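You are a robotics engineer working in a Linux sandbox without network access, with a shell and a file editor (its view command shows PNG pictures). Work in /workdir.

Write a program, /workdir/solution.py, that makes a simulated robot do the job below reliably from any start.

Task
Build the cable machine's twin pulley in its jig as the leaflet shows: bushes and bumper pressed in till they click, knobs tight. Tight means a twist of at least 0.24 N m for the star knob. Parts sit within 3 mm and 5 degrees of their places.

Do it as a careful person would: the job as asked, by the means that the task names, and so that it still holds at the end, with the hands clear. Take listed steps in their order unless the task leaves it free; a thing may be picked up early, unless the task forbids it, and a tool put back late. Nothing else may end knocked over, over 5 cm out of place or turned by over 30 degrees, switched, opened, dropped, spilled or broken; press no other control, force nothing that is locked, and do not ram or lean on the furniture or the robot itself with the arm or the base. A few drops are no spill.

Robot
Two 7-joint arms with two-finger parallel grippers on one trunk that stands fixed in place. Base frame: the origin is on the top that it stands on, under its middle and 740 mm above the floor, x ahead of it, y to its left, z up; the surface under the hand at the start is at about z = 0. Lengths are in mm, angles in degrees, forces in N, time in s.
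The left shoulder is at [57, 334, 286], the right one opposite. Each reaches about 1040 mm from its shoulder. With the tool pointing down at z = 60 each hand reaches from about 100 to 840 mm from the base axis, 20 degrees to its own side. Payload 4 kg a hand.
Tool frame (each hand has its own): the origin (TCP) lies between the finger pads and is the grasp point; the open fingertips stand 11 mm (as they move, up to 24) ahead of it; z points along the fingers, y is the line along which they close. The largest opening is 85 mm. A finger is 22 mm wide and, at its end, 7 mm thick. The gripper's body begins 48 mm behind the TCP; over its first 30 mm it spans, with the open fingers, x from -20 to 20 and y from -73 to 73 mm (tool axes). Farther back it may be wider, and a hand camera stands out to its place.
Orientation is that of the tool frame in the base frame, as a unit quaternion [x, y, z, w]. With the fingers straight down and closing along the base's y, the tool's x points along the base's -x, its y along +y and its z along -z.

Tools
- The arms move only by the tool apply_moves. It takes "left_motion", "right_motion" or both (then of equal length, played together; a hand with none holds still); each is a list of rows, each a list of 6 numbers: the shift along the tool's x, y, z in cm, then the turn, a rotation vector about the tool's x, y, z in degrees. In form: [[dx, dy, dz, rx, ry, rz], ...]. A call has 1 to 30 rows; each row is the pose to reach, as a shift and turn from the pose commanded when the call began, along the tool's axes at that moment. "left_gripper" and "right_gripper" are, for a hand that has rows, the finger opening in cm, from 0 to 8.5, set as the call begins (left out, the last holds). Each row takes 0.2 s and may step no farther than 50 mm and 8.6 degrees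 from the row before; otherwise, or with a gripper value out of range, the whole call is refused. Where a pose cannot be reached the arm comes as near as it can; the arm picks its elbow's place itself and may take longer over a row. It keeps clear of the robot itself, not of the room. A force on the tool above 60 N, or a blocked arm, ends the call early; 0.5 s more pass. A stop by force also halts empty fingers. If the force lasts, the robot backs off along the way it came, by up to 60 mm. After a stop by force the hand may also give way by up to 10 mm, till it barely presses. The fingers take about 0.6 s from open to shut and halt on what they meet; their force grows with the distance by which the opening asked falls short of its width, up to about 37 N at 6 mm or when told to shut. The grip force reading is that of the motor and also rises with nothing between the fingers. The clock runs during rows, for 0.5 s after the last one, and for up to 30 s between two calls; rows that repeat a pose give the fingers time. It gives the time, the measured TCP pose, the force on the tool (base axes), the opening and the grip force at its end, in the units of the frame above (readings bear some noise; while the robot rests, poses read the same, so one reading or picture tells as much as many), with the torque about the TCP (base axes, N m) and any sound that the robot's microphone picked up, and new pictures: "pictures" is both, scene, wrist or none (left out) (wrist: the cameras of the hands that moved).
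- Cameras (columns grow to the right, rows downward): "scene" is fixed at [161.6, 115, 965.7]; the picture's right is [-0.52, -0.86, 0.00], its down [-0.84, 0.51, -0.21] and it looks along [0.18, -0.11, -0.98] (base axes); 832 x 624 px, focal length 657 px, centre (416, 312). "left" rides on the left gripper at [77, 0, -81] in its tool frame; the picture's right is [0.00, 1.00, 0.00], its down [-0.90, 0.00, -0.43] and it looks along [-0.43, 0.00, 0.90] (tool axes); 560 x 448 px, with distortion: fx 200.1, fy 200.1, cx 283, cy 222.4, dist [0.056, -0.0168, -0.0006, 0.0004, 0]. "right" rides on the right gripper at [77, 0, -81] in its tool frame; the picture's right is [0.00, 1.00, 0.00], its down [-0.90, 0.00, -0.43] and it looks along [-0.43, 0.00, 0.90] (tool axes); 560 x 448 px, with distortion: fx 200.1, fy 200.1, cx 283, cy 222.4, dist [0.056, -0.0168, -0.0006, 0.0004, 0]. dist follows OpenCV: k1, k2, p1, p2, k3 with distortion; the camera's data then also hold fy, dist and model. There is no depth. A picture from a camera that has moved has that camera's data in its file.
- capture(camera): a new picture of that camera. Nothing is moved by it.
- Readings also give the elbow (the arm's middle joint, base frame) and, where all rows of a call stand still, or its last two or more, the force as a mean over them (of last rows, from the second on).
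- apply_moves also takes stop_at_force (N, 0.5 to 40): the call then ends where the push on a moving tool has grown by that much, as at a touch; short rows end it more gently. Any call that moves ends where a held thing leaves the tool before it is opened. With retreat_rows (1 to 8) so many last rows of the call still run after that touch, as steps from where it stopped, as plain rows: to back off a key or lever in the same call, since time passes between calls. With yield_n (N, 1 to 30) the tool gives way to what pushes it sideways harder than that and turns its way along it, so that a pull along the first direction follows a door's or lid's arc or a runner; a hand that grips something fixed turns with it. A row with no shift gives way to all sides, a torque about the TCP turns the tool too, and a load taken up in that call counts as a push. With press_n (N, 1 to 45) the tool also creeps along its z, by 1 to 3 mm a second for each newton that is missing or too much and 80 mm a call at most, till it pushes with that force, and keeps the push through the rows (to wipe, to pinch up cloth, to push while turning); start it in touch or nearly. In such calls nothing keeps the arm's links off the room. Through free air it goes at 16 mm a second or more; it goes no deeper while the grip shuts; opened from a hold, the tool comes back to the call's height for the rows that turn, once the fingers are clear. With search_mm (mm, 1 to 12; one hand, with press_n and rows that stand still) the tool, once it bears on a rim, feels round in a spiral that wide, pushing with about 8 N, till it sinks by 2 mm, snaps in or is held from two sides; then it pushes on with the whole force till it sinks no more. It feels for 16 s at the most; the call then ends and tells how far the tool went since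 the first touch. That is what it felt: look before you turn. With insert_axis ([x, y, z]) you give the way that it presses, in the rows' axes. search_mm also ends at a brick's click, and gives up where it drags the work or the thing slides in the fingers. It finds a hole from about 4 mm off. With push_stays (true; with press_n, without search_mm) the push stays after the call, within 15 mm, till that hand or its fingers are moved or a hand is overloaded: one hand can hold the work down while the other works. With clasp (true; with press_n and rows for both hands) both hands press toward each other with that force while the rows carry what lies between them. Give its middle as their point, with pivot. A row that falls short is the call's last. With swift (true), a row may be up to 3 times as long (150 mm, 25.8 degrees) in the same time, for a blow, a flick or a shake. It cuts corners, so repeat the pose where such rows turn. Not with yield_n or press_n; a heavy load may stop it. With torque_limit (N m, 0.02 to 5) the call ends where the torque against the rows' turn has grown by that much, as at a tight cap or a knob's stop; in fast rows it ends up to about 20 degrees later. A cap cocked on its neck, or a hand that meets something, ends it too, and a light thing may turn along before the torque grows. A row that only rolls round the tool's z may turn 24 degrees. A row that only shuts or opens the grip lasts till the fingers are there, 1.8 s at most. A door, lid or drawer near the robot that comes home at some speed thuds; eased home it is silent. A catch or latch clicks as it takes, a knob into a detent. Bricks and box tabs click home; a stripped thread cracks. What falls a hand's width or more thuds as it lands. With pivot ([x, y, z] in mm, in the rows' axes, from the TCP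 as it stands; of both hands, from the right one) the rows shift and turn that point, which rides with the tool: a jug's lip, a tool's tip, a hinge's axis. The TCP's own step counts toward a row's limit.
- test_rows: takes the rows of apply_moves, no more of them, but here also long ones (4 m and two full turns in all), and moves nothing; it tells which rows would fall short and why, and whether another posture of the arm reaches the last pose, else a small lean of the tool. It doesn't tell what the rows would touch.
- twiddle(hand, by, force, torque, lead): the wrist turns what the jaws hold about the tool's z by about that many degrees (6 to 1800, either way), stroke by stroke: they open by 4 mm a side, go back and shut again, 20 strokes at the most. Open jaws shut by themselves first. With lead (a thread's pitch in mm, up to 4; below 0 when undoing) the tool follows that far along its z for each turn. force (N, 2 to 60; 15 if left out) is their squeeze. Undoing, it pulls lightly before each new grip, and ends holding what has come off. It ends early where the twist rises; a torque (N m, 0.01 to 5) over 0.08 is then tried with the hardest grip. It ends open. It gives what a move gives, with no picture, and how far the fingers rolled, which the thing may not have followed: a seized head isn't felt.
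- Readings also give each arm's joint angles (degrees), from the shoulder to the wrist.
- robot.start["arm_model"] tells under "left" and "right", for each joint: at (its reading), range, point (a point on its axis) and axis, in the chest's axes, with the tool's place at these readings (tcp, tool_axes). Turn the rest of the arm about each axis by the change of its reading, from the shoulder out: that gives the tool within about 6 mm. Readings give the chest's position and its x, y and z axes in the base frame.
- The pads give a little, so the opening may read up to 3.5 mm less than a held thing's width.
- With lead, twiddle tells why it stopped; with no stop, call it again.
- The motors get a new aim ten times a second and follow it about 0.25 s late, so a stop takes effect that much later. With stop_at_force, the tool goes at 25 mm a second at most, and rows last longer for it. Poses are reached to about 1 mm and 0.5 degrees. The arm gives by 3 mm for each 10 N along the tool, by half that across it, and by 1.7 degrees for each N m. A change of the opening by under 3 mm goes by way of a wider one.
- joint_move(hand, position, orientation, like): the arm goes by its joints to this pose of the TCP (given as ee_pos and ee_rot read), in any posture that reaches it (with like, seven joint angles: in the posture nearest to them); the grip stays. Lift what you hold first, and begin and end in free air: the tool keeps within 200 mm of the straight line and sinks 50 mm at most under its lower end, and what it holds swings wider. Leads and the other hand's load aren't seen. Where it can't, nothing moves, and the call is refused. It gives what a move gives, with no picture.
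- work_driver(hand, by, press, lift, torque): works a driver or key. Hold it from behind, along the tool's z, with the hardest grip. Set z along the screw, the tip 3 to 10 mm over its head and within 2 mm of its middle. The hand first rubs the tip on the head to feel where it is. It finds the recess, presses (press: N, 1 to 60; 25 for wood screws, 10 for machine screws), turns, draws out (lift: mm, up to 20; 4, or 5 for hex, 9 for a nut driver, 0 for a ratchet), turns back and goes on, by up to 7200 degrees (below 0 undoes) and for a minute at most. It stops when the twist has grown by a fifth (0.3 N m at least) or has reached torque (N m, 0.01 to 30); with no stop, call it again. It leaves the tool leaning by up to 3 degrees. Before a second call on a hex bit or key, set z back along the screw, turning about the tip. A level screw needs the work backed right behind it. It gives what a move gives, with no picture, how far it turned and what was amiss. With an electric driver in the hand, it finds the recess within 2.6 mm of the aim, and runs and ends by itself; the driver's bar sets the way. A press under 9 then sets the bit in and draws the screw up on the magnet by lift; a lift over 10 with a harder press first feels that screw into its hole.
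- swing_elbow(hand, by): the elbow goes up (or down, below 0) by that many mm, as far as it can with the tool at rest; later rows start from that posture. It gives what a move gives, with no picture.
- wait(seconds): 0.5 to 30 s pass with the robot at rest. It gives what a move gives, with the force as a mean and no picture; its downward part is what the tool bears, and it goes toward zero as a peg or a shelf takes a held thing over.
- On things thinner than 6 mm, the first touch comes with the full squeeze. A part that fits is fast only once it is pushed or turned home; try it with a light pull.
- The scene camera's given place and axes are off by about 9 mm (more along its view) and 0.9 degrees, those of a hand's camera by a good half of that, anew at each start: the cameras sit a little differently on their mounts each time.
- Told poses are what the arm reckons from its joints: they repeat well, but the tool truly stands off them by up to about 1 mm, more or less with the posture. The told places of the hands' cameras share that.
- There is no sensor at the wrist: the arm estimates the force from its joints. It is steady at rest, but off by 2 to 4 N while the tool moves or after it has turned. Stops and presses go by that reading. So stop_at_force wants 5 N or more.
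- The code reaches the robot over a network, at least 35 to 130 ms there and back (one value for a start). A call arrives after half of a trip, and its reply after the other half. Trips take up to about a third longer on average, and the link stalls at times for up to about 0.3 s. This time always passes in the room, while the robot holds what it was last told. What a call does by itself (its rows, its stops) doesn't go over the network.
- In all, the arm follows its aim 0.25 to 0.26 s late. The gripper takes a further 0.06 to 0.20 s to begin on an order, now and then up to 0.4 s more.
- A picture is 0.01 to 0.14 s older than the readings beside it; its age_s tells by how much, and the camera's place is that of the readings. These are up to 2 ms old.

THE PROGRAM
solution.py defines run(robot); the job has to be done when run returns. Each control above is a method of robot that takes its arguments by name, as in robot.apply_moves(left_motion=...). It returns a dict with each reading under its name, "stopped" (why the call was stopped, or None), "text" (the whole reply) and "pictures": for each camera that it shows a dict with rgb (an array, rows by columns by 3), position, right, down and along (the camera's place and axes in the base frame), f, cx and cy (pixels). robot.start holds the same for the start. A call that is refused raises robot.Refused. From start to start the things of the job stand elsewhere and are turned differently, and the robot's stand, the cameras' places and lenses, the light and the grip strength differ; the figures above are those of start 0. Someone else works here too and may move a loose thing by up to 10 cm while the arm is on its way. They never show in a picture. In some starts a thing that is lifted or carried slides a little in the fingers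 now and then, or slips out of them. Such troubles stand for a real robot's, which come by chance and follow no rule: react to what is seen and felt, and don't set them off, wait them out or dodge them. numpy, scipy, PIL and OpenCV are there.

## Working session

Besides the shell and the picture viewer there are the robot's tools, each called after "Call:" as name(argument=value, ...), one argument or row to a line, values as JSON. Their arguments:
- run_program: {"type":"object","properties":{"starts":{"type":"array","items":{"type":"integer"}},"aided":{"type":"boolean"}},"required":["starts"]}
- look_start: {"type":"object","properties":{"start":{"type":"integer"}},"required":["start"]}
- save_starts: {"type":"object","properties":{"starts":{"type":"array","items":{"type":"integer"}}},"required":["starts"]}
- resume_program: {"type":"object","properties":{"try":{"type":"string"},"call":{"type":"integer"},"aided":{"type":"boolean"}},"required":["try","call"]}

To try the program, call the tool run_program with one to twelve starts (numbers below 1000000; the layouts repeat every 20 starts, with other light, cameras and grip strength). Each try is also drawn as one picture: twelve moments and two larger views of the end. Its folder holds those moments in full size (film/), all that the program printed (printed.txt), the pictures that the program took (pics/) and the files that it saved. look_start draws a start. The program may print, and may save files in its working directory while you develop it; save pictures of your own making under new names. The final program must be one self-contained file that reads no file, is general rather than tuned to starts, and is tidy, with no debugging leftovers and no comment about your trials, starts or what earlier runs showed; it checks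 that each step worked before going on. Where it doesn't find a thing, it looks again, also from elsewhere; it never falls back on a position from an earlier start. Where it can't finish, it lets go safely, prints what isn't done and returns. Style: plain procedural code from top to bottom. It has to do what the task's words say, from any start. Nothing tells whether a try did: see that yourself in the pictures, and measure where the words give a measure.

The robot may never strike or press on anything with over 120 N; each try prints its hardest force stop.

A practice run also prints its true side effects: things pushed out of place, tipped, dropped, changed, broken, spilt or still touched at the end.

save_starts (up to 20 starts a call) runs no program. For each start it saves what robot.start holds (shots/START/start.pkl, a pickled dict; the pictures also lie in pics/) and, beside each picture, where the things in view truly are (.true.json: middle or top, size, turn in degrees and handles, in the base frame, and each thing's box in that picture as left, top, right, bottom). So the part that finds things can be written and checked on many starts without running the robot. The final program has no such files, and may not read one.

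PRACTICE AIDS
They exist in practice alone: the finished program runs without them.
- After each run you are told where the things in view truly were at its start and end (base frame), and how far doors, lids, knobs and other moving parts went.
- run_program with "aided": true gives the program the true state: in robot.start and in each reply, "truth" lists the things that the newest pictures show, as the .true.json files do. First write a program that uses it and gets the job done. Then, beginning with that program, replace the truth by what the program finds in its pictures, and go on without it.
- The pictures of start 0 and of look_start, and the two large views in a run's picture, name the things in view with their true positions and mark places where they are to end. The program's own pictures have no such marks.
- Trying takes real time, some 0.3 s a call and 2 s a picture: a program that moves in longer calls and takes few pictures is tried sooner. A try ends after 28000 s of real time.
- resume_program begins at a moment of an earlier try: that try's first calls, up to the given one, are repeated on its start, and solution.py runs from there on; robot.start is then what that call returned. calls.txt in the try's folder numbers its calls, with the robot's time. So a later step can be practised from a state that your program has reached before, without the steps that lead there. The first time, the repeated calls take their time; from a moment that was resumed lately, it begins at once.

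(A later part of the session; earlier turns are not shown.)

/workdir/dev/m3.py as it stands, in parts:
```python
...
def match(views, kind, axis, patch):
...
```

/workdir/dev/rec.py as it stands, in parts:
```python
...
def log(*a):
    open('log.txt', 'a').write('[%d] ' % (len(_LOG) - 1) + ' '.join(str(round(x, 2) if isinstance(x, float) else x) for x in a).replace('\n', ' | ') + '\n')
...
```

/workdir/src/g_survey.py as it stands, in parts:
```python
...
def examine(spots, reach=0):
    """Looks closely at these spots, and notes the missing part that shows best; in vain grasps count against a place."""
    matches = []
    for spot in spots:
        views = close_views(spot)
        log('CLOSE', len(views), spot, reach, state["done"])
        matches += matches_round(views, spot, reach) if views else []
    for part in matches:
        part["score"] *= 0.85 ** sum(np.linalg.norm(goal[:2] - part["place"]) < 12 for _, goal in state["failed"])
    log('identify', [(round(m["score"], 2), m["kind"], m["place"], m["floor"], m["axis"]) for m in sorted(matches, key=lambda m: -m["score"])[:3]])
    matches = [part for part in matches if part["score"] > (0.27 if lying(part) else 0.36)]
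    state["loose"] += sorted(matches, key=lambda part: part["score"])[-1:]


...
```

Call:
run_program(
  starts=[0,1,2,3,4,5,6,7,8,9,10,11],
  aided=true,
)

```text
start 0: the program ran to its end; ended at 1273 s after 845 calls; force stops 0; side effects: tap leaflet was pushed out of place; picture: runs/023_start0/film.png
truly, at the start (base frame, mm): short spacer middle [439.0, -18.0, 5.0], turned 80.0 degrees; pulley wheel middle [275.0, 264.0, 10.0], turned 68.0 degrees; cable guard middle [419.0, 192.0, 20.0], turned 159.0 degrees; short spacer middle [284.0, 61.0, 5.0], turned -29.0 degrees; pulley wheel middle [290.0, -236.0, 10.0], turned 27.0 degrees; cable guard middle [202.0, -302.0, 20.0], turned -155.0 degrees; long spacer middle [513.0, -135.0, 20.0], turned 155.0 degrees; cover plate middle [491.0, 7.0, 15.0], turned -90.0 degrees; brass bush middle [250.0, -68.0, 14.0], turned -29.0 degrees; star knob middle [303.0, 158.0, 9.0], turned 142.0 degrees; brass bush middle [479.0, -245.0, 14.0], turned -62.0 degrees; star knob middle [167.0, 256.0, 9.0], turned -53.0 degrees; rubber bumper middle [233.0, 94.0, 9.0], turned 171.0 degrees; locker eight key middle [464.0, 390.0, 6.0], turned -92.0 degrees; pulley frame middle [376.0, 10.0, 38.0], turned -90.0 degrees; locker ten key middle [374.0, 390.0, 6.0], turned -85.0 degrees
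truly, at the end (base frame, mm): pulley wheel middle [376.0, 57.0, 30.0], turned -171.0 degrees; cable guard middle [419.0, 192.0, 20.0], turned 159.0 degrees; short spacer middle [376.0, 56.0, 15.0], turned -29.0 degrees; pulley wheel middle [376.0, -36.0, 30.0], turned 23.0 degrees; cable guard middle [202.0, -302.0, 20.0], turned -155.0 degrees; long spacer middle [513.0, -135.0, 20.0], turned 155.0 degrees; cover plate middle [491.0, -22.0, 28.0], turned -90.0 degrees; brass bush middle [376.0, -36.0, 35.0], turned -30.0 degrees; star knob middle [303.0, 158.0, 9.0], turned 142.0 degrees; brass bush middle [333.0, 23.0, 14.0], turned 112.0 degrees; star knob middle [167.0, 256.0, 9.0], turned -53.0 degrees; rubber bumper middle [233.0, 94.0, 9.0], turned 171.0 degrees; tap lever middle [323.0, -360.0, 9.0], turned -90.0 degrees; tap bonnet middle [246.0, -360.0, 21.0], turned -90.0 degrees; locker ten key middle [374.0, 390.0, 6.0], turned -85.0 degrees; locker thirteen key middle [284.0, 390.0, 6.0], turned -86.0 degrees
Stopped: a bush is nowhere to be seen.
Not fitted: bush, long spacer, guard, guard, cover, knob, knob, bumper.

start 1: the program ran to its end; ended at 735 s after 510 calls; force stops 0; side effects: none; picture: runs/023_start1/film.png
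truly, at the start (base frame, mm): short spacer middle [313.0, -152.0, 5.0], turned 169.0 degrees; pulley wheel middle [429.0, 185.0, 10.0], turned 156.0 degrees; cable guard middle [134.0, 200.0, 20.0], turned 122.0 degrees; short spacer middle [248.0, 11.0, 5.0], turned 56.0 degrees; pulley wheel middle [168.0, 14.0, 10.0], turned 29.0 degrees; cable guard middle [99.0, -23.0, 20.0], turned -133.0 degrees; long spacer middle [362.0, 192.0, 20.0], turned -121.0 degrees; cover plate middle [436.0, 10.0, 15.0], turned -90.0 degrees; brass bush middle [204.0, 229.0, 14.0], turned 176.0 degrees; star knob middle [185.0, 164.0, 9.0], turned -108.0 degrees; brass bush middle [220.0, -216.0, 14.0], turned 144.0 degrees; star knob middle [392.0, -184.0, 9.0], turned 66.0 degrees; rubber bumper middle [194.0, -126.0, 9.0], turned -80.0 degrees; locker eight key middle [414.0, 390.0, 6.0], turned -92.0 degrees; locker ten key middle [324.0, 390.0, 6.0], turned -85.0 degrees; locker six key middle [414.0, 454.0, 6.0], turned -100.0 degrees
truly, at the end (base frame, mm): pulley wheel middle [326.0, 57.0, 30.0], turned -162.0 degrees; cable guard middle [394.0, -20.0, 8.0], turned -33.0 degrees; pulley wheel middle [326.0, -35.0, 30.0], turned 40.0 degrees; cable guard middle [327.0, -80.0, 30.0], turned -137.0 degrees; long spacer middle [326.0, 11.0, 30.0], turned -124.0 degrees; cover plate middle [436.0, 10.0, 15.0], turned -90.0 degrees; brass bush middle [326.0, 57.0, 35.0], turned 57.0 degrees; star knob middle [185.0, 164.0, 9.0], turned -108.0 degrees; brass bush middle [326.0, -35.0, 35.0], turned -5.0 degrees; star knob middle [392.0, -184.0, 9.0], turned 66.0 degrees; rubber bumper middle [194.0, -126.0, 9.0], turned -80.0 degrees; tap lever middle [273.0, -360.0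, 9.0], turned -90.0 degrees; locker ten key middle [324.0, 390.0, 6.0], turned -85.0 degrees; locker eight key middle [414.0, 390.0, 6.0], turned -92.0 degrees; worn valve middle [356.0, -420.0, 24.0], turned -90.0 degrees; tap bonnet middle [196.0, -360.0, 21.0], turned -90.0 degrees
Stopped: no way to reach the guard.
Not fitted: guard, cover, knob, knob, bumper.

start 2: the program ran to its end; ended at 3145 s after 1775 calls; force stops 0; side effects: none; picture: runs/023_start2/film.png
truly, at the start (base frame, mm): short spacer middle [311.0, 173.0, 5.0], turned 92.0 degrees; pulley wheel middle [182.0, 269.0, 10.0], turned -37.0 degrees; cable guard middle [336.0, -66.0, 20.0], turned -46.0 degrees; short spacer middle [332.0, 23.0, 5.0], turned -14.0 degrees; pulley wheel middle [226.0, -237.0, 10.0], turned 44.0 degrees; cable guard middle [180.0, -160.0, 20.0], turned 67.0 degrees; long spacer middle [368.0, -245.0, 20.0], turned 55.0 degrees; cover plate middle [386.0, -40.0, 15.0], turned -90.0 degrees; brass bush middle [258.0, 156.0, 14.0], turned -150.0 degrees; star knob middle [159.0, 144.0, 9.0], turned -52.0 degrees; brass bush middle [144.0, -280.0, 14.0], turned 162.0 degrees; star knob middle [136.0, -80.0, 9.0], turned -124.0 degrees; rubber bumper middle [398.0, -187.0, 9.0], turned -34.0 degrees; pulley leaflet middle [561.0, -62.0, 133.0], turned -92.0 degrees; locker eight key middle [364.0, 340.0, 6.0], turned -92.0 degrees; locker ten key middle [274.0, 340.0, 6.0], turned -85.0 degrees
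truly, at the end (base frame, mm): short spacer middle [276.0, 6.0, 15.0], turned 92.0 degrees; pulley wheel middle [384.0, -164.0, 20.0], turned 154.0 degrees; cable guard middle [336.0, -66.0, 20.0], turned -46.0 degrees; short spacer middle [276.0, -86.0, 15.0], turned -106.0 degrees; pulley wheel middle [275.0, -85.0, 30.0], turned 168.0 degrees; cable guard middle [180.0, -160.0, 20.0], turned 67.0 degrees; long spacer middle [368.0, -245.0, 20.0], turned 55.0 degrees; cover plate middle [386.0, -40.0, 15.0], turned -90.0 degrees; brass bush middle [258.0, 156.0, 14.0], turned -150.0 degrees; star knob middle [159.0, 144.0, 9.0], turned -52.0 degrees; brass bush middle [144.0, -280.0, 14.0], turned 162.0 degrees; star knob middle [136.0, -80.0, 9.0], turned -124.0 degrees; rubber bumper middle [407.0, -197.0, 9.0], turned -47.0 degrees; locker eight key middle [364.0, 340.0, 6.0], turned -92.0 degrees; pulley leaflet middle [579.0, -64.0, 133.0], turned -96.0 degrees; locker ten key middle [274.0, 340.0, 6.0], turned -85.0 degrees
Stopped: the wheel can't be picked up.
Not fitted: wheel, bush, bush, long spacer, guard, guard, cover, knob, knob, bumper.

start 3: the program ran to its end; ended at 319 s after 194 calls; force stops 0; side effects: none; picture: runs/023_start3/film.png
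truly, at the start (base frame, mm): short spacer middle [236.0, -56.0, 5.0], turned -31.0 degrees; pulley wheel middle [149.0, 254.0, 10.0], turned -78.0 degrees; cable guard middle [348.0, 284.0, 20.0], turned -83.0 degrees; short spacer middle [103.0, -172.0, 5.0], turned 166.0 degrees; pulley wheel middle [401.0, -135.0, 10.0], turned -146.0 degrees; cable guard middle [537.0, -106.0, 20.0], turned 40.0 degrees; long spacer middle [199.0, 113.0, 20.0], turned -68.0 degrees; cover plate middle [486.0, 60.0, 15.0], turned -90.0 degrees; brass bush middle [254.0, 203.0, 14.0], turned 2.0 degrees; star knob middle [460.0, 230.0, 9.0], turned -173.0 degrees; brass bush middle [263.0, -121.0, 14.0], turned -153.0 degrees; star knob middle [296.0, 61.0, 9.0], turned -81.0 degrees; rubber bumper middle [425.0, -235.0, 9.0], turned 132.0 degrees; pulley leaflet middle [640.0, 159.0, 133.0], turned -91.0 degrees; tap leaflet middle [565.0, -460.0, 133.0], turned -90.0 degrees; worn valve middle [406.0, -370.0, 24.0], turned -90.0 degrees
truly, at the end (base frame, mm): short spacer middle [376.0, 15.0, 15.0], turned -162.0 degrees; pulley wheel middle [149.0, 254.0, 10.0], turned -78.0 degrees; cable guard middle [348.0, 284.0, 20.0], turned -83.0 degrees; short spacer middle [400.0, 104.0, 15.0], turned 92.0 degrees; pulley wheel middle [401.0, -135.0, 10.0], turned -146.0 degrees; cable guard middle [537.0, -106.0, 20.0], turned 40.0 degrees; long spacer middle [199.0, 113.0, 20.0], turned -68.0 degrees; cover plate middle [486.0, 60.0, 15.0], turned -90.0 degrees; brass bush middle [254.0, 203.0, 14.0], turned 2.0 degrees; star knob middle [460.0, 230.0, 9.0], turned -173.0 degrees; brass bush middle [263.0, -121.0, 14.0], turned -153.0 degrees; star knob middle [296.0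, 61.0, 9.0], turned -81.0 degrees; rubber bumper middle [425.0, -235.0, 9.0], turned 132.0 degrees; tap lever middle [323.0, -310.0, 9.0], turned -90.0 degrees; tap bonnet middle [246.0, -310.0, 21.0], turned -90.0 degrees; worn valve middle [406.0, -370.0, 24.0], turned -90.0 degrees
Stopped: no way to reach the short spacer.
Not fitted: short spacer, wheel, wheel, bush, bush, long spacer, guard, guard, cover, knob, knob, bumper.

start 4: the program ran to its end; ended at 2048 s after 1170 calls; force stops 0; side effects: none; picture: runs/023_start4/film.png
truly, at the start (base frame, mm): short spacer middle [238.0, 59.0, 5.0], turned 116.0 degrees; pulley wheel middle [79.0, 186.0, 10.0], turned 133.0 degrees; cable guard middle [202.0, 298.0, 20.0], turned 164.0 degrees; short spacer middle [318.0, -176.0, 5.0], turned -56.0 degrees; pulley wheel middle [245.0, -157.0, 10.0], turned 24.0 degrees; cable guard middle [501.0, -100.0, 20.0], turned 98.0 degrees; long spacer middle [423.0, -173.0, 20.0], turned 38.0 degrees; cover plate middle [486.0, 60.0, 15.0], turned -90.0 degrees; brass bush middle [282.0, -14.0, 14.0], turned -59.0 degrees; star knob middle [451.0, 252.0, 9.0], turned -31.0 degrees; brass bush middle [238.0, 141.0, 14.0], turned -143.0 degrees; star knob middle [464.0, 199.0, 9.0], turned 178.0 degrees; rubber bumper middle [294.0, 193.0, 9.0], turned 120.0 degrees; pulley leaflet middle [653.0, 20.0, 133.0], turned -86.0 degrees; pulley frame middle [376.0, 60.0, 38.0], turned -90.0 degrees; tap lever middle [323.0, -310.0, 9.0], turned -90.0 degrees
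truly, at the end (base frame, mm): pulley wheel middle [377.0, 106.0, 30.0], turned -168.0 degrees; cable guard middle [376.0, 151.0, 29.0], turned 163.0 degrees; pulley wheel middle [376.0, 14.0, 30.0], turned 22.0 degrees; cable guard middle [376.0, -31.0, 29.0], turned 73.0 degrees; cover plate middle [376.0, 60.0, 51.0], turned -90.0 degrees; star knob middle [376.0, 106.0, 63.0], turned -160.0 degrees; star knob middle [376.0, 14.0, 63.0], turned -115.0 degrees; rubber bumper middle [376.0, 60.0, 64.0], turned -171.0 degrees; tap lever middle [323.0, -310.0, 9.0], turned -90.0 degrees; tap bonnet middle [246.0, -310.0, 21.0], turned -90.0 degrees; worn valve middle [406.0, -370.0, 24.0], turned -90.0 degrees; valve spring middle [326.0, -370.0, 11.0], turned -90.0 degrees; pulley frame middle [376.0, 60.0, 38.0], turned -90.0 degrees; new valve middle [246.0, -370.0, 24.0], turned -90.0 degrees; tap leaflet middle [565.0, -460.0, 133.0], turned -90.0 degrees; locker ten key middle [374.0, 440.0, 6.0], turned -85.0 degrees
Stopped: experiment over.
Not fitted: bumper.

start 5: the program ran to its end; ended at 1046 s after 675 calls; force stops 0; side effects: none; picture: runs/023_start5/film.png
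truly, at the start (base frame, mm): short spacer middle [232.0, 31.0, 5.0], turned 113.0 degrees; pulley wheel middle [332.0, 204.0, 10.0], turned -77.0 degrees; cable guard middle [68.0, 217.0, 20.0], turned 89.0 degrees; short spacer middle [161.0, -18.0, 5.0], turned 127.0 degrees; pulley wheel middle [287.0, -269.0, 10.0], turned 128.0 degrees; cable guard middle [393.0, 106.0, 20.0], turned -168.0 degrees; long spacer middle [450.0, 136.0, 20.0], turned -174.0 degrees; cover plate middle [436.0, -40.0, 15.0], turned -90.0 degrees; brass bush middle [170.0, 89.0, 14.0], turned -102.0 degrees; star knob middle [428.0, 247.0, 9.0], turned 154.0 degrees; brass bush middle [208.0, -324.0, 14.0], turned 170.0 degrees; star knob middle [234.0, 89.0, 9.0], turned -20.0 degrees; rubber bumper middle [392.0, -237.0, 9.0], turned -168.0 degrees; pulley leaflet middle [623.0, 11.0, 133.0], turned -90.0 degrees; locker eight key middle [414.0, 340.0, 6.0], turned -92.0 degrees; locker six key middle [414.0, 405.0, 6.0], turned -100.0 degrees
truly, at the end (base frame, mm): pulley wheel middle [326.0, 6.0, 30.0], turned -80.0 degrees; cable guard middle [399.0, -115.0, 8.0], turned -168.0 degrees; pulley wheel middle [325.0, -86.0, 30.0], turned 129.0 degrees; cable guard middle [325.0, -130.0, 30.0], turned -169.0 degrees; long spacer middle [326.0, -40.0, 30.0], turned -171.0 degrees; cover plate middle [435.0, -10.0, 15.0], turned -90.0 degrees; brass bush middle [325.0, -86.0, 35.0], turned -96.0 degrees; brass bush middle [326.0, 6.0, 35.0], turned 163.0 degrees; star knob middle [234.0, 89.0, 9.0], turned -20.0 degrees; rubber bumper middle [392.0, -237.0, 9.0], turned -168.0 degrees; locker ten key middle [324.0, 340.0, 6.0], turned -85.0 degrees; locker eight key middle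 [414.0, 340.0, 6.0], turned -92.0 degrees; pulley frame middle [326.0, -40.0, 38.0], turned -90.0 degrees; locker thirteen key middle [234.0, 340.0, 6.0], turned -86.0 degrees; locker five key middle [324.0, 405.0, 6.0], turned -97.0 degrees; locker six key middle [414.0, 405.0, 6.0], turned -100.0 degrees
Stopped: no way to reach the guard.
Not fitted: guard, cover, knob, knob, bumper.

start 6: the program ran to its end; ended at 2030 s after 1256 calls; force stops 0; side effects: none; picture: runs/023_start6/film.png
truly, at the start (base frame, mm): short spacer middle [128.0, 129.0, 5.0], turned 47.0 degrees; pulley wheel middle [455.0, 86.0, 10.0], turned -122.0 degrees; cable guard middle [325.0, -118.0, 20.0], turned 132.0 degrees; short spacer middle [239.0, 13.0, 5.0], turned -151.0 degrees; pulley wheel middle [242.0, -382.0, 10.0], turned -137.0 degrees; cable guard middle [385.0, -340.0, 20.0], turned -92.0 degrees; long spacer middle [520.0, 55.0, 20.0], turned -59.0 degrees; cover plate middle [486.0, -140.0, 15.0], turned -90.0 degrees; brass bush middle [358.0, 59.0, 14.0], turned 51.0 degrees; star knob middle [302.0, 124.0, 9.0], turned -129.0 degrees; brass bush middle [320.0, -337.0, 14.0], turned -175.0 degrees; star knob middle [497.0, -315.0, 9.0], turned -51.0 degrees; rubber bumper middle [273.0, -113.0, 9.0], turned 37.0 degrees; locker eight key middle [464.0, 240.0, 6.0], turned -92.0 degrees; pulley frame middle [376.0, -140.0, 38.0], turned -90.0 degrees; locker six key middle [464.0, 304.0, 6.0], turned -100.0 degrees
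truly, at the end (base frame, mm): pulley wheel middle [376.0, -93.0, 30.0], turned -115.0 degrees; cable guard middle [376.0, -48.0, 29.0], turned -174.0 degrees; pulley wheel middle [376.0, -185.0, 30.0], turned -170.0 degrees; cover plate middle [376.0, -139.0, 51.0], turned -90.0 degrees; star knob middle [376.0, -94.0, 63.0], turned 160.0 degrees; star knob middle [376.0, -186.0, 63.0], turned -62.0 degrees; rubber bumper middle [470.0, -74.0, 21.0], turned 37.0 degrees; pulley frame middle [376.0, -140.0, 38.0], turned -90.0 degrees; locker ten key middle [374.0, 240.0, 6.0], turned -85.0 degrees; locker thirteen key middle [284.0, 240.0, 6.0], turned -86.0 degrees; locker five key middle [374.0, 305.0, 6.0], turned -97.0 degrees; locker eight key middle [464.0, 240.0, 6.0], turned -92.0 degrees; locker six key middle [464.0, 304.0, 6.0], turned -100.0 degrees; pulley leaflet middle [669.0, -116.0, 133.0], turned -94.0 degrees; locker eleven key middle [246.0, 423.0, 6.0], turned -6.0 degrees
Stopped: a bumper is nowhere to be seen.
Not fitted: bumper.

start 7: the program ran to its end; ended at 2040 s after 1419 calls; force stops 0; side effects: none; picture: runs/023_start7/film.png
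truly, at the start (base frame, mm): short spacer middle [249.0, 161.0, 5.0], turned 140.0 degrees; pulley wheel middle [425.0, 131.0, 10.0], turned 130.0 degrees; cable guard middle [89.0, -10.0, 20.0], turned -56.0 degrees; short spacer middle [433.0, -126.0, 5.0], turned 99.0 degrees; pulley wheel middle [146.0, -417.0, 10.0], turned 118.0 degrees; cable guard middle [406.0, -341.0, 20.0], turned 118.0 degrees; long spacer middle [426.0, -181.0, 20.0], turned 101.0 degrees; cover plate middle [486.0, -140.0, 15.0], turned -90.0 degrees; brass bush middle [331.0, 88.0, 14.0], turned 87.0 degrees; star knob middle [463.0, 44.0, 9.0], turned -56.0 degrees; brass bush middle [252.0, -322.0, 14.0], turned -88.0 degrees; star knob middle [427.0, -417.0, 9.0], turned 44.0 degrees; rubber bumper middle [305.0, -308.0, 9.0], turned 83.0 degrees; pulley leaflet middle [660.0, -124.0, 133.0], turned -95.0 degrees; locker eight key middle [464.0, 240.0, 6.0], turned -92.0 degrees; worn valve middle [406.0, -570.0, 24.0], turned -90.0 degrees
truly, at the end (base frame, mm): pulley wheel middle [376.0, -186.0, 30.0], turned 130.0 degrees; cable guard middle [376.0, -48.0, 29.0], turned -157.0 degrees; pulley wheel middle [377.0, -94.0, 30.0], turned 100.0 degrees; long spacer middle [376.0, -139.0, 29.0], turned -155.0 degrees; cover plate middle [376.0, -139.0, 51.0], turned -90.0 degrees; star knob middle [376.0, -94.0, 63.0], turned -100.0 degrees; star knob middle [376.0, -186.0, 63.0], turned -2.0 degrees; rubber bumper middle [305.0, -308.0, 9.0], turned 83.0 degrees; locker ten key middle [374.0, 240.0, 6.0], turned -85.0 degrees; pulley frame middle [376.0, -140.0, 38.0], turned -90.0 degrees; locker thirteen key middle [284.0, 240.0, 6.0], turned -86.0 degrees; locker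 one key middle [284.0, 306.0, 6.0], turned -79.0 degrees; locker eight key middle [464.0, 240.0, 6.0], turned -92.0 degrees; locker six key middle [464.0, 305.0, 6.0], turned -100.0 degrees; pulley leaflet middle [660.0, -124.0, 133.0], turned -95.0 degrees
Stopped: experiment over.
Not fitted: knob, bumper.

start 8: the program ran to its end; ended at 1398 s after 1012 calls; force stops 0; side effects: tap leaflet was pushed out of place; picture: runs/023_start8/film.png
truly, at the start (base frame, mm): short spacer middle [442.0, 149.0, 5.0], turned 67.0 degrees; pulley wheel middle [315.0, 293.0, 10.0], turned 108.0 degrees; cable guard middle [135.0, 236.0, 20.0], turned 177.0 degrees; short spacer middle [229.0, -78.0, 5.0], turned 133.0 degrees; pulley wheel middle [308.0, -202.0, 10.0], turned -163.0 degrees; cable guard middle [177.0, -37.0, 20.0], turned 57.0 degrees; long spacer middle [422.0, -207.0, 20.0], turned -60.0 degrees; cover plate middle [436.0, 10.0, 15.0], turned -90.0 degrees; brass bush middle [187.0, 199.0, 14.0], turned -152.0 degrees; star knob middle [413.0, 253.0, 9.0], turned -47.0 degrees; brass bush middle [161.0, -143.0, 14.0], turned -63.0 degrees; star knob middle [249.0, 34.0, 9.0], turned -143.0 degrees; rubber bumper middle [426.0, -154.0, 9.0], turned -47.0 degrees; pulley leaflet middle [608.0, -29.0, 133.0], turned -86.0 degrees; locker eight key middle [414.0, 390.0, 6.0], turned -92.0 degrees; pulley frame middle [326.0, 10.0, 38.0], turned -90.0 degrees
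truly, at the end (base frame, mm): short spacer middle [327.0, 57.0, 15.0], turned 73.0 degrees; pulley wheel middle [327.0, -81.0, 38.0], turned 121.0 degrees; cable guard middle [135.0, 236.0, 20.0], turned 177.0 degrees; short spacer middle [327.0, -35.0, 15.0], turned 131.0 degrees; pulley wheel middle [326.0, -31.0, 30.0], turned -168.0 degrees; cable guard middle [177.0, -37.0, 20.0], turned 57.0 degrees; long spacer middle [422.0, -207.0, 20.0], turned -60.0 degrees; cover plate middle [435.0, -20.0, 15.0], turned -90.0 degrees; brass bush middle [187.0, 199.0, 14.0], turned -152.0 degrees; star knob middle [413.0, 253.0, 9.0], turned -47.0 degrees; brass bush middle [161.0, -143.0, 14.0], turned -63.0 degrees; star knob middle [249.0, 34.0, 9.0], turned -143.0 degrees; rubber bumper middle [426.0, -154.0, 9.0], turned -47.0 degrees; tap lever middle [273.0, -360.0, 9.0], turned -90.0 degrees; locker ten key middle [324.0, 390.0, 6.0], turned -85.0 degrees; locker eight key middle [414.0, 390.0, 6.0], turned -92.0 degrees
Stopped: a wheel is nowhere to be seen.
Not fitted: wheel, bush, bush, long spacer, guard, guard, cover, knob, knob, bumper.

start 9: the program ran to its end; ended at 2423 s after 1432 calls; force stops 0; side effects: none; picture: runs/023_start9/film.png
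truly, at the start (base frame, mm): short spacer middle [398.0, 14.0, 5.0], turned 117.0 degrees; pulley wheel middle [323.0, 119.0, 10.0], turned 130.0 degrees; cable guard middle [191.0, -57.0, 20.0], turned -15.0 degrees; short spacer middle [103.0, -38.0, 5.0], turned -111.0 degrees; pulley wheel middle [383.0, -283.0, 10.0], turned -61.0 degrees; cable guard middle [198.0, -362.0, 20.0], turned 61.0 degrees; long spacer middle [335.0, 50.0, 20.0], turned 100.0 degrees; cover plate middle [386.0, -90.0, 15.0], turned -90.0 degrees; brass bush middle [61.0, 75.0, 14.0], turned -170.0 degrees; star knob middle [408.0, 84.0, 9.0], turned -117.0 degrees; brass bush middle [224.0, -252.0, 14.0], turned 171.0 degrees; star knob middle [109.0, -153.0, 9.0], turned -130.0 degrees; rubber bumper middle [250.0, -340.0, 9.0], turned 123.0 degrees; pulley leaflet middle [555.0, -66.0, 133.0], turned -91.0 degrees; tap leaflet middle [465.0, -610.0, 133.0], turned -90.0 degrees; locker eight key middle [364.0, 290.0, 6.0], turned -92.0 degrees
truly, at the end (base frame, mm): pulley wheel middle [276.0, -44.0, 30.0], turned 52.0 degrees; cable guard middle [276.0, 1.0, 29.0], turned 15.0 degrees; pulley wheel middle [276.0, -136.0, 30.0], turned -50.0 degrees; cable guard middle [276.0, -181.0, 29.0], turned 61.0 degrees; long spacer middle [276.0, -89.0, 29.0], turned 100.0 degrees; cover plate middle [276.0, -90.0, 51.0], turned -91.0 degrees; star knob middle [276.0, -43.0, 63.0], turned -137.0 degrees; star knob middle [276.0, -135.0, 63.0], turned 128.0 degrees; rubber bumper middle [276.0, -89.0, 64.0], turned 122.0 degrees; pulley leaflet middle [555.0, -66.0, 133.0], turned -91.0 degrees; pulley frame middle [276.0, -89.0, 38.0], turned -90.0 degrees; locker thirteen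 key middle [184.0, 290.0, 6.0], turned -86.0 degrees; tap lever middle [223.0, -460.0, 9.0], turned -90.0 degrees
Stopped: experiment over.
Not fitted: bumper.

start 10: the program ran to its end; ended at 351 s after 236 calls; force stops 0; side effects: none; picture: runs/023_start10/film.png
truly, at the start (base frame, mm): short spacer middle [414.0, 129.0, 5.0], turned -173.0 degrees; pulley wheel middle [490.0, 174.0, 10.0], turned -59.0 degrees; cable guard middle [246.0, -20.0, 20.0], turned -73.0 degrees; short spacer middle [444.0, -271.0, 5.0], turned -40.0 degrees; pulley wheel middle [214.0, -330.0, 10.0], turned -21.0 degrees; cable guard middle [358.0, 114.0, 20.0], turned -174.0 degrees; long spacer middle [398.0, -242.0, 20.0], turned 147.0 degrees; cover plate middle [486.0, -40.0, 15.0], turned -90.0 degrees; brass bush middle [242.0, 264.0, 14.0], turned 45.0 degrees; star knob middle [377.0, 246.0, 9.0], turned 67.0 degrees; brass bush middle [393.0, -347.0, 14.0], turned -137.0 degrees; star knob middle [310.0, 121.0, 9.0], turned -157.0 degrees; rubber bumper middle [279.0, -125.0, 9.0], turned 138.0 degrees; pulley frame middle [376.0, -40.0, 38.0], turned -90.0 degrees; pulley leaflet middle [677.0, -51.0, 133.0], turned -92.0 degrees; tap lever middle [323.0, -410.0, 9.0], turned -90.0 degrees
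truly, at the end (base frame, mm): short spacer middle [376.0, 7.0, 15.0], turned -147.0 degrees; pulley wheel middle [376.0, -84.0, 30.0], turned -67.0 degrees; cable guard middle [246.0, -20.0, 20.0], turned -73.0 degrees; short spacer middle [377.0, -86.0, 15.0], turned -45.0 degrees; pulley wheel middle [375.0, 6.0, 30.0], turned -19.0 degrees; cable guard middle [358.0, 114.0, 20.0], turned -174.0 degrees; long spacer middle [398.0, -242.0, 20.0], turned 147.0 degrees; cover plate middle [486.0, -40.0, 15.0], turned -90.0 degrees; brass bush middle [242.0, 264.0, 14.0], turned 45.0 degrees; star knob middle [377.0, 246.0, 9.0], turned 67.0 degrees; brass bush middle [376.0, -86.0, 54.0], turned -130.0 degrees; star knob middle [310.0, 121.0, 9.0], turned -157.0 degrees; rubber bumper middle [273.0, -128.0, 9.0], turned 137.0 degrees; locker ten key middle [374.0, 340.0, 6.0], turned -85.0 degrees; locker thirteen key middle [284.0, 340.0, 6.0], turned -86.0 degrees; pulley frame middle [376.0, -40.0, 38.0], turned -90.0 degrees
Stopped: the bush is stuck on its post.
Not fitted: bush, bush, long spacer, guard, guard, cover, knob, knob, bumper.

start 11: the program ran to its end; ended at 1639 s after 968 calls; force stops 0; side effects: none; picture: runs/023_start11/film.png
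truly, at the start (base frame, mm): short spacer middle [544.0, 79.0, 5.0], turned -20.0 degrees; pulley wheel middle [153.0, 238.0, 10.0], turned 23.0 degrees; cable guard middle [254.0, 29.0, 20.0], turned -166.0 degrees; short spacer middle [317.0, -255.0, 5.0], turned 44.0 degrees; pulley wheel middle [157.0, -10.0, 10.0], turned 19.0 degrees; cable guard middle [455.0, -214.0, 20.0], turned -40.0 degrees; long spacer middle [333.0, -153.0, 20.0], turned -114.0 degrees; cover plate middle [486.0, 60.0, 15.0], turned -90.0 degrees; brass bush middle [511.0, 297.0, 14.0], turned -72.0 degrees; star knob middle [270.0, 247.0, 9.0], turned -80.0 degrees; brass bush middle [270.0, -195.0, 14.0], turned 53.0 degrees; star knob middle [276.0, -71.0, 9.0], turned -123.0 degrees; rubber bumper middle [292.0, 73.0, 9.0], turned 136.0 degrees; worn valve middle [406.0, -370.0, 24.0], turned -90.0 degrees; tap leaflet middle [565.0, -460.0, 133.0], turned -90.0 degrees; tap lever middle [323.0, -310.0, 9.0], turned -90.0 degrees
truly, at the end (base frame, mm): pulley wheel middle [376.0, 106.0, 30.0], turned 51.0 degrees; cable guard middle [376.0, -31.0, 29.0], turned -168.0 degrees; pulley wheel middle [376.0, 14.0, 30.0], turned 57.0 degrees; cover plate middle [377.0, 61.0, 51.0], turned -90.0 degrees; star knob middle [270.0, 247.0, 9.0], turned -80.0 degrees; star knob middle [376.0, 14.0, 63.0], turned -159.0 degrees; rubber bumper middle [292.0, 73.0, 9.0], turned 136.0 degrees; tap lever middle [323.0, -310.0, 9.0], turned -90.0 degrees; tap bonnet middle [246.0, -310.0, 21.0], turned -90.0 degrees; worn valve middle [406.0, -370.0, 24.0], turned -90.0 degrees; valve spring middle [326.0, -370.0, 11.0], turned -90.0 degrees; pulley frame middle [376.0, 60.0, 38.0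], turned -90.0 degrees; new valve middle [246.0, -370.0, 24.0], turned -90.0 degrees; tap leaflet middle [565.0, -460.0, 133.0], turned -90.0 degrees; locker ten key middle [374.0, 440.0, 6.0], turned -85.0 degrees; locker thirteen key middle [284.0, 440.0, 6.0], turned -86.0 degrees
Stopped: experiment over.
Not fitted: knob, knob, bumper.
```

```bash
cd /workdir; for n in 0 1 2 3 4 5 6 7 8 9 10 11; do echo "== $n"; grep -E "DROP |LOST" runs/023_start$n/log.txt | grep DROP | cut -c1-170; done
```

```text
== 0
[130] DROP wheel [368.8  93. ] ([376.0, -36.0, 30.0], [20.0, 40.0], 0, 23.0)
[234] DROP bush [349.   19.2] ([333.0, 23.0, 14.0], [-4.0, 31.0], 97, 112.0)
== 1
[157] DROP bush [305.6  -5.8] ([240.0, 17.0, 14.0], [0.0, 28.0], 180, 38.0)
[294] DROP bush [353.6  19.5] ([375.0, 0.0, 13.0], [0.0, 26.0], 95, -89.0)
[479] DROP guard [335.4  17.2] ([394.0, -20.0, 8.0], [-1.0, 17.0], 90, -33.0)
== 2
[84] DROP short spacer [294.1   3.4] ([295.0, 4.0, 15.0], [10.0, 20.0], 0, 122.0)
[236] DROP wheel [265.9 -87.3] ([173.0, -113.0, 10.0], [0.0, 20.0], 180, -176.0)
[318] DROP wheel [ 279.4 -112.3] ([275.0, -85.0, 30.0], [20.0, 40.0], 180, 168.0)
== 3
[59] DROP short spacer [377.   45.2] ([193.0, 14.0, 10.0], [-4.0, 25.0], 90, -167.0)
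[163] DROP short spacer [399.  105.4] ([400.0, 104.0, 15.0], [10.0, 20.0], 0, 92.0)
== 4
[238] DROP long spacer [358.7  34.6] ([307.0, 26.0, 8.0], [-2.0, 18.0], 90, -129.0)
[416] DROP knob [374.3 133.6] ([464.0, 228.0, 17.0], [-4.0, 38.0], 139, 167.0)
[787] DROP knob [490.2  54.6] ([376.0, 14.0, 63.0], [54.0, 72.0], 0, -115.0)
[984] DROP bumper [384.8 156.1] ([383.0, 157.0, 64.0], [53.0, 74.0], 5, 126.0)
== 5
[57] DROP short spacer [330.  -62.8] ([330.0, -63.0, 15.0], [10.0, 20.0], 0, 133.0)
[369] DROP long spacer [ 294.5 -129.7] ([294.0, -129.0, 30.0], [10.0, 49.0], 0, -160.0)
[624] DROP guard [328.4 -92.6] ([325.0, -130.0, 30.0], [10.0, 49.0], 0, -169.0)
== 6
[178] DROP bush [ 476.8 -112.9] ([475.0, -114.0, 31.0], [17.0, 45.0], 0, -176.0)
[355] DROP bush [ 399.6 -103.1] ([434.0, -87.0, 11.0], [-7.0, 29.0], 80, -70.0)
[718] DROP knob [406.5 -69. ] ([437.0, 16.0, 16.0], [-5.0, 36.0], 90, -11.0)
[967] DROP bumper [470.  -74.1] ([470.0, -74.0, 21.0], [12.0, 30.0], 0, 37.0)
== 7
[264] DROP long spacer [406.3 -64.3] ([432.0, -63.0, 11.0], [-2.0, 23.0], 99, -73.0)
[366] DROP guard [378.6 -79.6] ([464.0, -54.0, 25.0], [14.0, 36.0], 90, 6.0)
[696] DROP guard [ 391.3 -183.3] ([376.0, -231.0, 30.0], [10.0, 49.0], 180, 85.0)
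[1289] DROP knob [ 373.4 -138.1] ([376.0, -185.0, 63.0], [54.0, 72.0], 0, -2.0)
== 8
[109] DROP wheel [439.1 -11.8] ([437.0, -10.0, 27.0], [17.0, 37.0], 0, -170.0)
[359] DROP wheel [326.4 -68.5] ([327.0, -81.0, 38.0], [9.0, 68.0], 33, 121.0)
== 9
[307] DROP wheel [255.3  -6.9] ([156.0, -49.0, 10.0], [0.0, 20.0], 180, 92.0)
[609] DROP guard [ 390.5 -214.6] ([394.0, -215.0, 37.0], [17.0, 56.0], 0, 6.0)
[904] DROP knob [ 306.  -177.2] ([276.0, -136.0, 63.0], [54.0, 72.0], 0, 128.0)
[1253] DROP bumper [259.9   6.6] ([258.0, 7.0, 63.0], [54.0, 72.0], 0, 122.0)
== 10
[103] DROP wheel [ 364.3 -113.3] ([307.0, -79.0, 13.0], [-1.0, 26.0], 175, -149.0)
== 11
[97] DROP short spacer [402.4 145.8] ([402.0, 145.0, 15.0], [10.0, 20.0], 0, 58.0)
[397] DROP bush [369.4 149.8] ([376.0, 14.0, 35.0], [21.0, 49.0], 0, 54.0)
[552] DROP guard [366.9  62.5] ([332.0, 77.0, 13.0], [-2.0, 28.0], 107, 127.0)
[714] DROP knob [359.5 -12.2] ([358.0, -22.0, 70.0], [49.0, 90.0], 90, -89.0)
```

```bash
cd /workdir; cat > dev/ev.py <<'E'
import sys,re
"""compact events of the recoveries in a run: ev.py RUN [from] [to]"""
d=sys.argv[1]; a=int(sys.argv[2]) if len(sys.argv)>2 else 0; b=int(sys.argv[3]) if len(sys.argv)>3 else 1e9
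on=False; out=[]
for line in open(d+'/log.txt'):
    m=re.match(r'\[(\d+)\] (.*)',line); n=int(m[1]); t=m[2].strip()
    if not a<=n<=b: continue
    t=re.sub(r'array\(|\s+(?=[\],])|\.0\b|(?<=\d)\.(?!\d)','',t); t=re.sub(r'\s+',' ',t).replace('[ ','[')
    if t.startswith(('DROP ','LOST')): on=True
    if t.startswith('===='): on=False
    if not on: continue
    if t.startswith(('CLOSE','HEARD','lower','slide','twi','knob','seen','bears','after')): continue
    if t.startswith('LOST'): t=t[:50]
    if t.startswith('identify'): t=t[:t.index(']))')+1] if ']))' in t else t
    if t.startswith('survey'): t=t[:90]
    if t.startswith('closed'): t='closed '+t.split()[1]
    out.append(f'{n} {t[:150]}')
print('\n'.join(out))
E
for n in 0 1 3; do echo "== $n"; python3 dev/ev.py runs/023_start$n; done
```

```text
== 0
129 LOST wheel [369.5 94.6 115.9 -89.8 -0.2] time_s: 1
130 DROP wheel [368.8 93] ([376, -36, 30], [20, 40], 0, 23)
145 survey ['wheel'] [[248, 19], [246, 15], [503, -241], [575, -632]]
158 identify [(0.61, 'wheel', [246.1, 14.9]), 0, [0, 0, 1]
158 TRUE wheel [([246, 15, 10], [0, 20], 0, -170), ([376, -36, 30], [20, 40], 0, 23)] FOUND
160 plan right [246.1 14.9 22.8 -88.5 0] 73 2
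162 look wheel [246.1 14.9] [245.3 15.6] 0.71 0.66
169 closed 57.1
233 LOST bush [349.4 19.5 126.1 -90.2 0] time_s: 349.6
234 DROP bush [349 19.2] ([333, 23, 14], [-4, 31], 97, 112)
249 survey ['bush'] [[321, 24], [208, -281], [238, -369], [469, 423], [575, -632]]
262 identify [(0.26, 'bush', [330.8, 23.1]), 5, [-1, 0, 0.2]
262 TRUE bush [([376, -36, 35], [21, 49], 0, -30), ([333, 23, 14], [-4, 31], 97, 112)]
274 identify [(0.01, 'bush', [206.5, -281.5]), 0, [-0.2, -1, 0.2]
274 TRUE bush [([376, -36, 35], [21, 49], 0, -30), ([333, 23, 14], [-4, 31], 97, 112)]
296 identify [(0.07, 'bush', [240.6, -361.2]), 0, [0, 0, 1]
296 TRUE bush [([376, -36, 35], [21, 49], 0, -30), ([333, 23, 14], [-4, 31], 97, 112)]
297 OUT OF REACH apply_moves time_s: 444.2 | left_ee_pos: [237.5, -366.3, 139] | left_ee_rot: [0.999, -0.049, 0.001, 0.004] | left_ft_force: [2.2, 0.1, -1
306 identify [(0, 'bush', [453.6, 408.6]), 0, [0, 0, 1]
306 TRUE bush [([376, -36, 35], [21, 49], 0, -30), ([333, 23, 14], [-4, 31], 97, 112)]
318 identify [(0.04, 'bush', [576.4, -620.1]), 0, [-1, -0.2, 0.2]
318 TRUE bush [([376, -36, 35], [21, 49], 0, -30), ([333, 23, 14], [-4, 31], 97, 112)]
380 identify [(0.26, 'bush', [330.1, 22.5]), 0, [-1, 0, 0.2]
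380 TRUE bush [([376, -36, 35], [21, 49], 0, -30), ([333, 23, 14], [-4, 31], 97, 112)]
395 survey ['bush'] [[321, 25], [32, -40], [214, -283], [-54, -58], [234, -375], [103, -353]]
408 identify [(0.27, 'bush', [329.5, 23.3]), 0, [-1, 0, 0.2]
408 TRUE bush [([376, -36, 35], [21, 49], 0, -30), ([333, 23, 14], [-4, 31], 97, 112)]
420 identify [(0.01, 'bush', [18.5, -32.1]), 0, [1, 0.2, 0.2]
420 TRUE bush [([376, -36, 35], [21, 49], 0, -30), ([333, 23, 14], [-4, 31], 97, 112)]
430 identify [(0.01, 'bush', [205.9, -282.6]), 0, [-0.2, -1, 0.2]
430 TRUE bush [([376, -36, 35], [21, 49], 0, -30), ([333, 23, 14], [-4, 31], 97, 112)]
440 identify [(0, 'bush', [-41.5, -48.7]), 0, [0.5, 0.9, 0.2]
440 TRUE bush [([376, -36, 35], [21, 49], 0, -30), ([333, 23, 14], [-4, 31], 97, 112)]
468 identify [(0.09, 'bush', [241, -363.4]), 0, [0, 0, 1]
468 TRUE bush [([376, -36, 35], [21, 49], 0, -30), ([333, 23, 14], [-4, 31], 97, 112)]
497 identify [(0.01, 'bush', [87.5, -349.2]), 0, [0.5, -0.9, 0.2]
497 TRUE bush [([376, -36, 35], [21, 49], 0, -30), ([333, 23, 14], [-4, 31], 97, 112)]
498 OUT OF REACH apply_moves time_s: 788.6 | left_ee_pos: [325.2, -236.8, 358.7] | left_ee_rot: [0.066, 0.998, 0.001, 0.001] | left_ft_force: [-3.6, 0.1, 
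533 identify [(0.01, 'bush', [-37.7, 296.7]), 0, [-1, -0.2, 0.2]
533 TRUE bush [([376, -36, 35], [21, 49], 0, -30), ([333, 23, 14], [-4, 31], 97, 112)]
546 identify [(0, 'bush', [306.8, -483.8]), 0, [-0.9, -0.3, 0.2]
546 TRUE bush [([376, -36, 35], [21, 49], 0, -30), ([333, 23, 14], [-4, 31], 97, 112)]
582 identify [(0.01, 'bush', [-35.4, -290]), 0, [-1, 0.2, 0.2]
582 TRUE bush [([376, -36, 35], [21, 49], 0, -30), ([333, 23, 14], [-4, 31], 97, 112)]
594 identify [(0.08, 'bush', [538, -452.5]), 0, [-1, 0, 0.2]
594 TRUE bush [([376, -36, 35], [21, 49], 0, -30), ([333, 23, 14], [-4, 31], 97, 112)]
606 identify [(0.02, 'bush', [252.7, 632.3]), 0, [-0.3, 0.9, 0.2]
606 TRUE bush [([376, -36, 35], [21, 49], 0, -30), ([333, 23, 14], [-4, 31], 97, 112)]
616 identify [(0.01, 'bush', [261.5, 648.7]), 0, [-0.9, 0.3, 0.2]
616 TRUE bush [([376, -36, 35], [21, 49], 0, -30), ([333, 23, 14], [-4, 31], 97, 112)]
620 cover [490.2 7.7 89.8] [([490.1, 7, 90]), np.float64(0.8701298701298701), 12), ([490.1, 6.5, 90]), np.float64(0.6558441558441559), 0)]
651 survey ['bush'] [[321, 24], [582, -286], [244, -359], [442, -477], [320, -488], [527, -464
664 identify [(0.26, 'bush', [329.3, 23.7]), 0, [-1, 0, 0.2]
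664 TRUE bush [([376, -36, 35], [21, 49], 0, -30), ([333, 23, 14], [-4, 31], 97, 112)]
674 identify [(0, 'bush', [578.9, -298.4]), 0, [0.6, -0.8, 0.2]
674 TRUE bush [([376, -36, 35], [21, 49], 0, -30), ([333, 23, 14], [-4, 31], 97, 112)]
702 identify [(0.06, 'bush', [240.9, -363.4]), 0, [0, 0, 1]
702 TRUE bush [([376, -36, 35], [21, 49], 0, -30), ([333, 23, 14], [-4, 31], 97, 112)]
712 identify [(0, 'bush', [440.5, -480]), 0, [0.9, 0.3, 0.2]
712 TRUE bush [([376, -36, 35], [21, 49], 0, -30), ([333, 23, 14], [-4, 31], 97, 112)]
722 identify [(0, 'bush', [306.6, -490.7]), 0, [-1, -0.2, 0.2]
722 TRUE bush [([376, -36, 35], [21, 49], 0, -30), ([333, 23, 14], [-4, 31], 97, 112)]
732 identify [(0.08, 'bush', [539.4, -454.7]), 0, [-1, 0, 0.2]
732 TRUE bush [([376, -36, 35], [21, 49], 0, -30), ([333, 23, 14], [-4, 31], 97, 112)]
737 identify [(0.11, 'bush', [574.4, -618.6]), 0, [0.9, 0.3, 0.2]
737 TRUE bush [([376, -36, 35], [21, 49], 0, -30), ([333, 23, 14], [-4, 31], 97, 112)]
738 identify []
738 TRUE bush [([376, -36, 35], [21, 49], 0, -30), ([333, 23, 14], [-4, 31], 97, 112)]
743 cover [490.3 37.7 89.8] [([490.3, 38.4, 89.6]), np.float64(0.8701298701298701), 12), ([490.2, 39.3, 89.6]), np.float64(0.6168831168831169), 0)]
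773 survey ['bush'] [[321, 24], [535, -78], [579, -288], [442, -478], [321, -491], [528, -465]
786 identify [(0.24, 'bush', [329.3, 23.5]), 0, [-1, 0, 0.2]
786 TRUE bush [([376, -36, 35], [21, 49], 0, -30), ([333, 23, 14], [-4, 31], 97, 112)]
796 identify [(0, 'bush', [524.8, -67.8]), 17, [-1, -0.2, 0.2]
796 TRUE bush [([376, -36, 35], [21, 49], 0, -30), ([333, 23, 14], [-4, 31], 97, 112)]
806 identify [(0.01, 'bush', [574.7, -296.5]), 0, [0.2, -1, 0.2]
806 TRUE bush [([376, -36, 35], [21, 49], 0, -30), ([333, 23, 14], [-4, 31], 97, 112)]
816 identify [(0, 'bush', [442.7, -468.9]), 0, [0.2, -1, 0.2]
816 TRUE bush [([376, -36, 35], [21, 49], 0, -30), ([333, 23, 14], [-4, 31], 97, 112)]
826 identify [(0, 'bush', [305.9, -480.1]), 0, [-0.9, -0.3, 0.2]
826 TRUE bush [([376, -36, 35], [21, 49], 0, -30), ([333, 23, 14], [-4, 31], 97, 112)]
836 identify [(0.06, 'bush', [538, -450]), 0, [-1, -0.2, 0.2]
836 TRUE bush [([376, -36, 35], [21, 49], 0, -30), ([333, 23, 14], [-4, 31], 97, 112)]
841 identify [(0.11, 'bush', [575.4, -618.6]), 0, [0.9, 0.3, 0.2]
841 TRUE bush [([376, -36, 35], [21, 49], 0, -30), ([333, 23, 14], [-4, 31], 97, 112)]
842 identify []
842 TRUE bush [([376, -36, 35], [21, 49], 0, -30), ([333, 23, 14], [-4, 31], 97, 112)]
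== 1
156 LOST bush [305.3 -6.7 126.2 90 0.3] time_s: 214.8 
157 DROP bush [305.6 -5.8] ([240, 17, 14], [0, 28], 180, 38)
172 survey ['bush'] [[240, 17], [241, 19], [202, 229], [400, -481], [371, -496], [377, -635]]
185 identify [(0.58, 'bush', [239, 15.6]), 0, [-0, -0, -1]
185 TRUE bush [([204, 229, 14], [0, 28], 0, 176), ([240, 17, 14], [0, 28], 180, 38)] FOUND
187 plan right [238.4 28.3 28.6 -87.5 -30] 40 2
189 look bush [239 15.6] [239 15.6] 0.56 0.56
194 closed 18
196 put down [211.9 16.3 26.6 -57.6 60] 2
215 identify [(0.47, 'bush', [204, 29]), 0, [-0.5, 0.9, 0.2]
215 TRUE bush [([204, 229, 14], [0, 28], 0, 176), ([205, 30, 11], [-8, 30], 80, 24)] FOUND
217 plan right [196.5 41.9 28.6 -60 -30] 40 2
219 look bush [204 29] [204 29] 0.62 0.62
226 closed 25.1
228 put down [210.2 35.4 31.3 -56.8 50] 2
247 identify [(0.63, 'bush', [202.5, 48]), 0, [0, 0, 1]
247 TRUE bush [([204, 229, 14], [0, 28], 0, 176), ([204, 48, 14], [0, 28], 0, -2)] FOUND
249 plan right [202.5 48 34.4 -88.9 0] 40 2
251 look bush [202.5 48] [202.4 47.9] 0.84 0.64
258 closed 24.8
275 press 0.8 True d): the force on the tool changed by as mu [-0.8, -0.4, 3.1]
293 LOST bush [353.4 18.8 125 -90 0.1] time_s: 400.2 |
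294 DROP bush [353.6 19.5] ([375, 0, 13], [0, 26], 95, -89)
309 survey ['bush'] [[385, 1], [-4, 377], [527, -633]]
322 identify [(0.28, 'bush', [375.9, 0.7]), 0, [1, 0, 0.2]
322 TRUE bush [([375, 0, 13], [0, 26], 95, -89), ([326, -36, 35], [21, 49], 0, -5)] FOUND
326 plan right [390.9 0.7 28.6 -180 -30] 40 2
328 look bush [375.9 0.7] [374.9 -0.3] 0.35 0.35
335 closed 24.8
337 put down [212.7 -10.1 31.3 -43.5 50] 2
356 identify [(0.64, 'bush', [207, -3.5]), 0, [0, 0, 1]
356 TRUE bush [([208, -3, 14], [0, 28], 0, 48), ([326, -36, 35], [21, 49], 0, -5)] FOUND
358 plan right [207 -3.5 34.4 -92.4 0] 40 2
360 look bush [207 -3.5] [207.2 -4.1] 0.85 0.65
367 closed 23.9
384 press 0.5 True [-2.9, -8.9, 35.5]
478 LOST guard [335.7 16.1 136.4 -90 -0.1] time_s: 674
479 DROP guard [335.4 17.2] ([394, -20, 8], [-1, 17], 90, -33)
494 survey ['guard'] [[387, -24], [490, 339], [-4, 376], [527, -633]]
507 identify [(0.52, 'guard', [392.9, -20.9]), 0, [0.5, 0.9, 0]
507 TRUE guard [([394, -20, 8], [-1, 17], 90, -33), ([327, -80, 30], [10, 49], 0, -137)] FOUND
== 3
58 LOST short spacer [376.4 45.9 117.5 90.2 0] time_s
59 DROP short spacer [377 45.2] ([193, 14, 10], [-4, 25], 90, -167)
74 survey ['short spacer'] [[195, 17], [102, -172], [408, -524], [147, -604]]
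87 identify [(0.29, 'short spacer', [193.3, 13.1]), 0, [-0.2, 1, 0]
87 TRUE short spacer [([193, 14, 10], [-4, 25], 90, -167), ([103, -172, 5], [0, 10], 0, 166)] FOUND
89 plan right [189.8 32.6 28.8 -80 -30] 37 2
91 look short spacer [193.3 13.1] [193.3 12.1] 0.42 0.42
98 closed 21.8
100 put down [200.1 20.4 24.2 -39.4 60] 2
119 identify [(0.6, 'short spacer', [186, 32]), 0, [0, 0, 1]
119 TRUE short spacer [([186, 33, 5], [0, 10], 180, -159), ([103, -172, 5], [0, 10], 0, 166)] FOUND
121 plan right [186 32 26.5 -87.4 0] 37 2
123 look short spacer [186 32] [185.6 32] 0.87 0.75
130 closed 20.8
162 LOST short spacer [399.4 104.7 119.3 89.8 -0.4] ti
163 DROP short spacer [399 105.4] ([400, 104, 15], [10, 20], 0, 92)
178 survey ['short spacer'] [[529, -14], [450, -400]]
191 identify [(0.29, 'short spacer', [536.6, -0.6]), 0, [1, 0, 0]
191 TRUE short spacer [([376, 15, 15], [10, 20], 180, -162), ([400, 104, 15], [10, 20], 0, 92)] FOUND
```

```bash
cd /workdir; python3 dev/ev.py runs/023_start2 330 700 | grep -v "^[0-9]* TRUE.*\])\]$" | cut -c1-130 | head -24; echo; python3 dev/ev.py runs/023_start10 | cut -c1-130; grep -A12 "==== bush" runs/023_start10/log.txt | cut -c1-130 | tail -9
```

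```text
102 LOST wheel [365.3 -113.3 114.4 89.8 -0.2] time_s: 
103 DROP wheel [364.3 -113.3] ([307, -79, 13], [-1, 26], 175, -149)
118 survey ['wheel'] [[306, -80], [297, -93], [308, -55], [213, -330], [245, -417], [447, -486
131 identify [(0.57, 'wheel', [306, -78]), 0, [0, 0, 1]
131 TRUE wheel [([307, -79, 13], [-1, 26], 175, -149), ([214, -330, 10], [0, 20], 0, -21)] FOUND
133 plan left [306 -78 22.8 11.1 0] 73 2
135 look wheel [306 -78] [307.2 -77.7] 0.42 0.49
142 closed 57.6
[181] ==== bush -46.0 270.1
[185] plan right [ 391.5 -348.    34.4  -88.4    0. ] 40 2
[187] look bush [ 391.5 -348. ] [ 392.1 -348. ] 0.83 0.63
[194] closed 24.9 [ 392.3 -347.9   34.5  -88.5    0.1] [-0.2 -0.  34.5] ([393.0, -347.0, 15.0], [1.0, 29.0], 0, -137.0)
[198]   slide 5.0 0.8632672 0.36711293 [376.6 -86.3 126.4 -89.8   0.3] [-0.2 -0.  34.5] ([377.0, -86.0, 100.0], [86.0, 115.0], 2, 
[201]   lower 41.0 d): the force on the tool changed by as mu [  0.1  -0.5 -38.    0.2   0.2] 23.5
[209]   press 18.8 False d): the force on the tool changed by as mu [-1.1, 0.5, 4.1]
[232]   press 18.4 False d): the force on the tool changed by as mu [-1.4, -0.7, 2.4]
```

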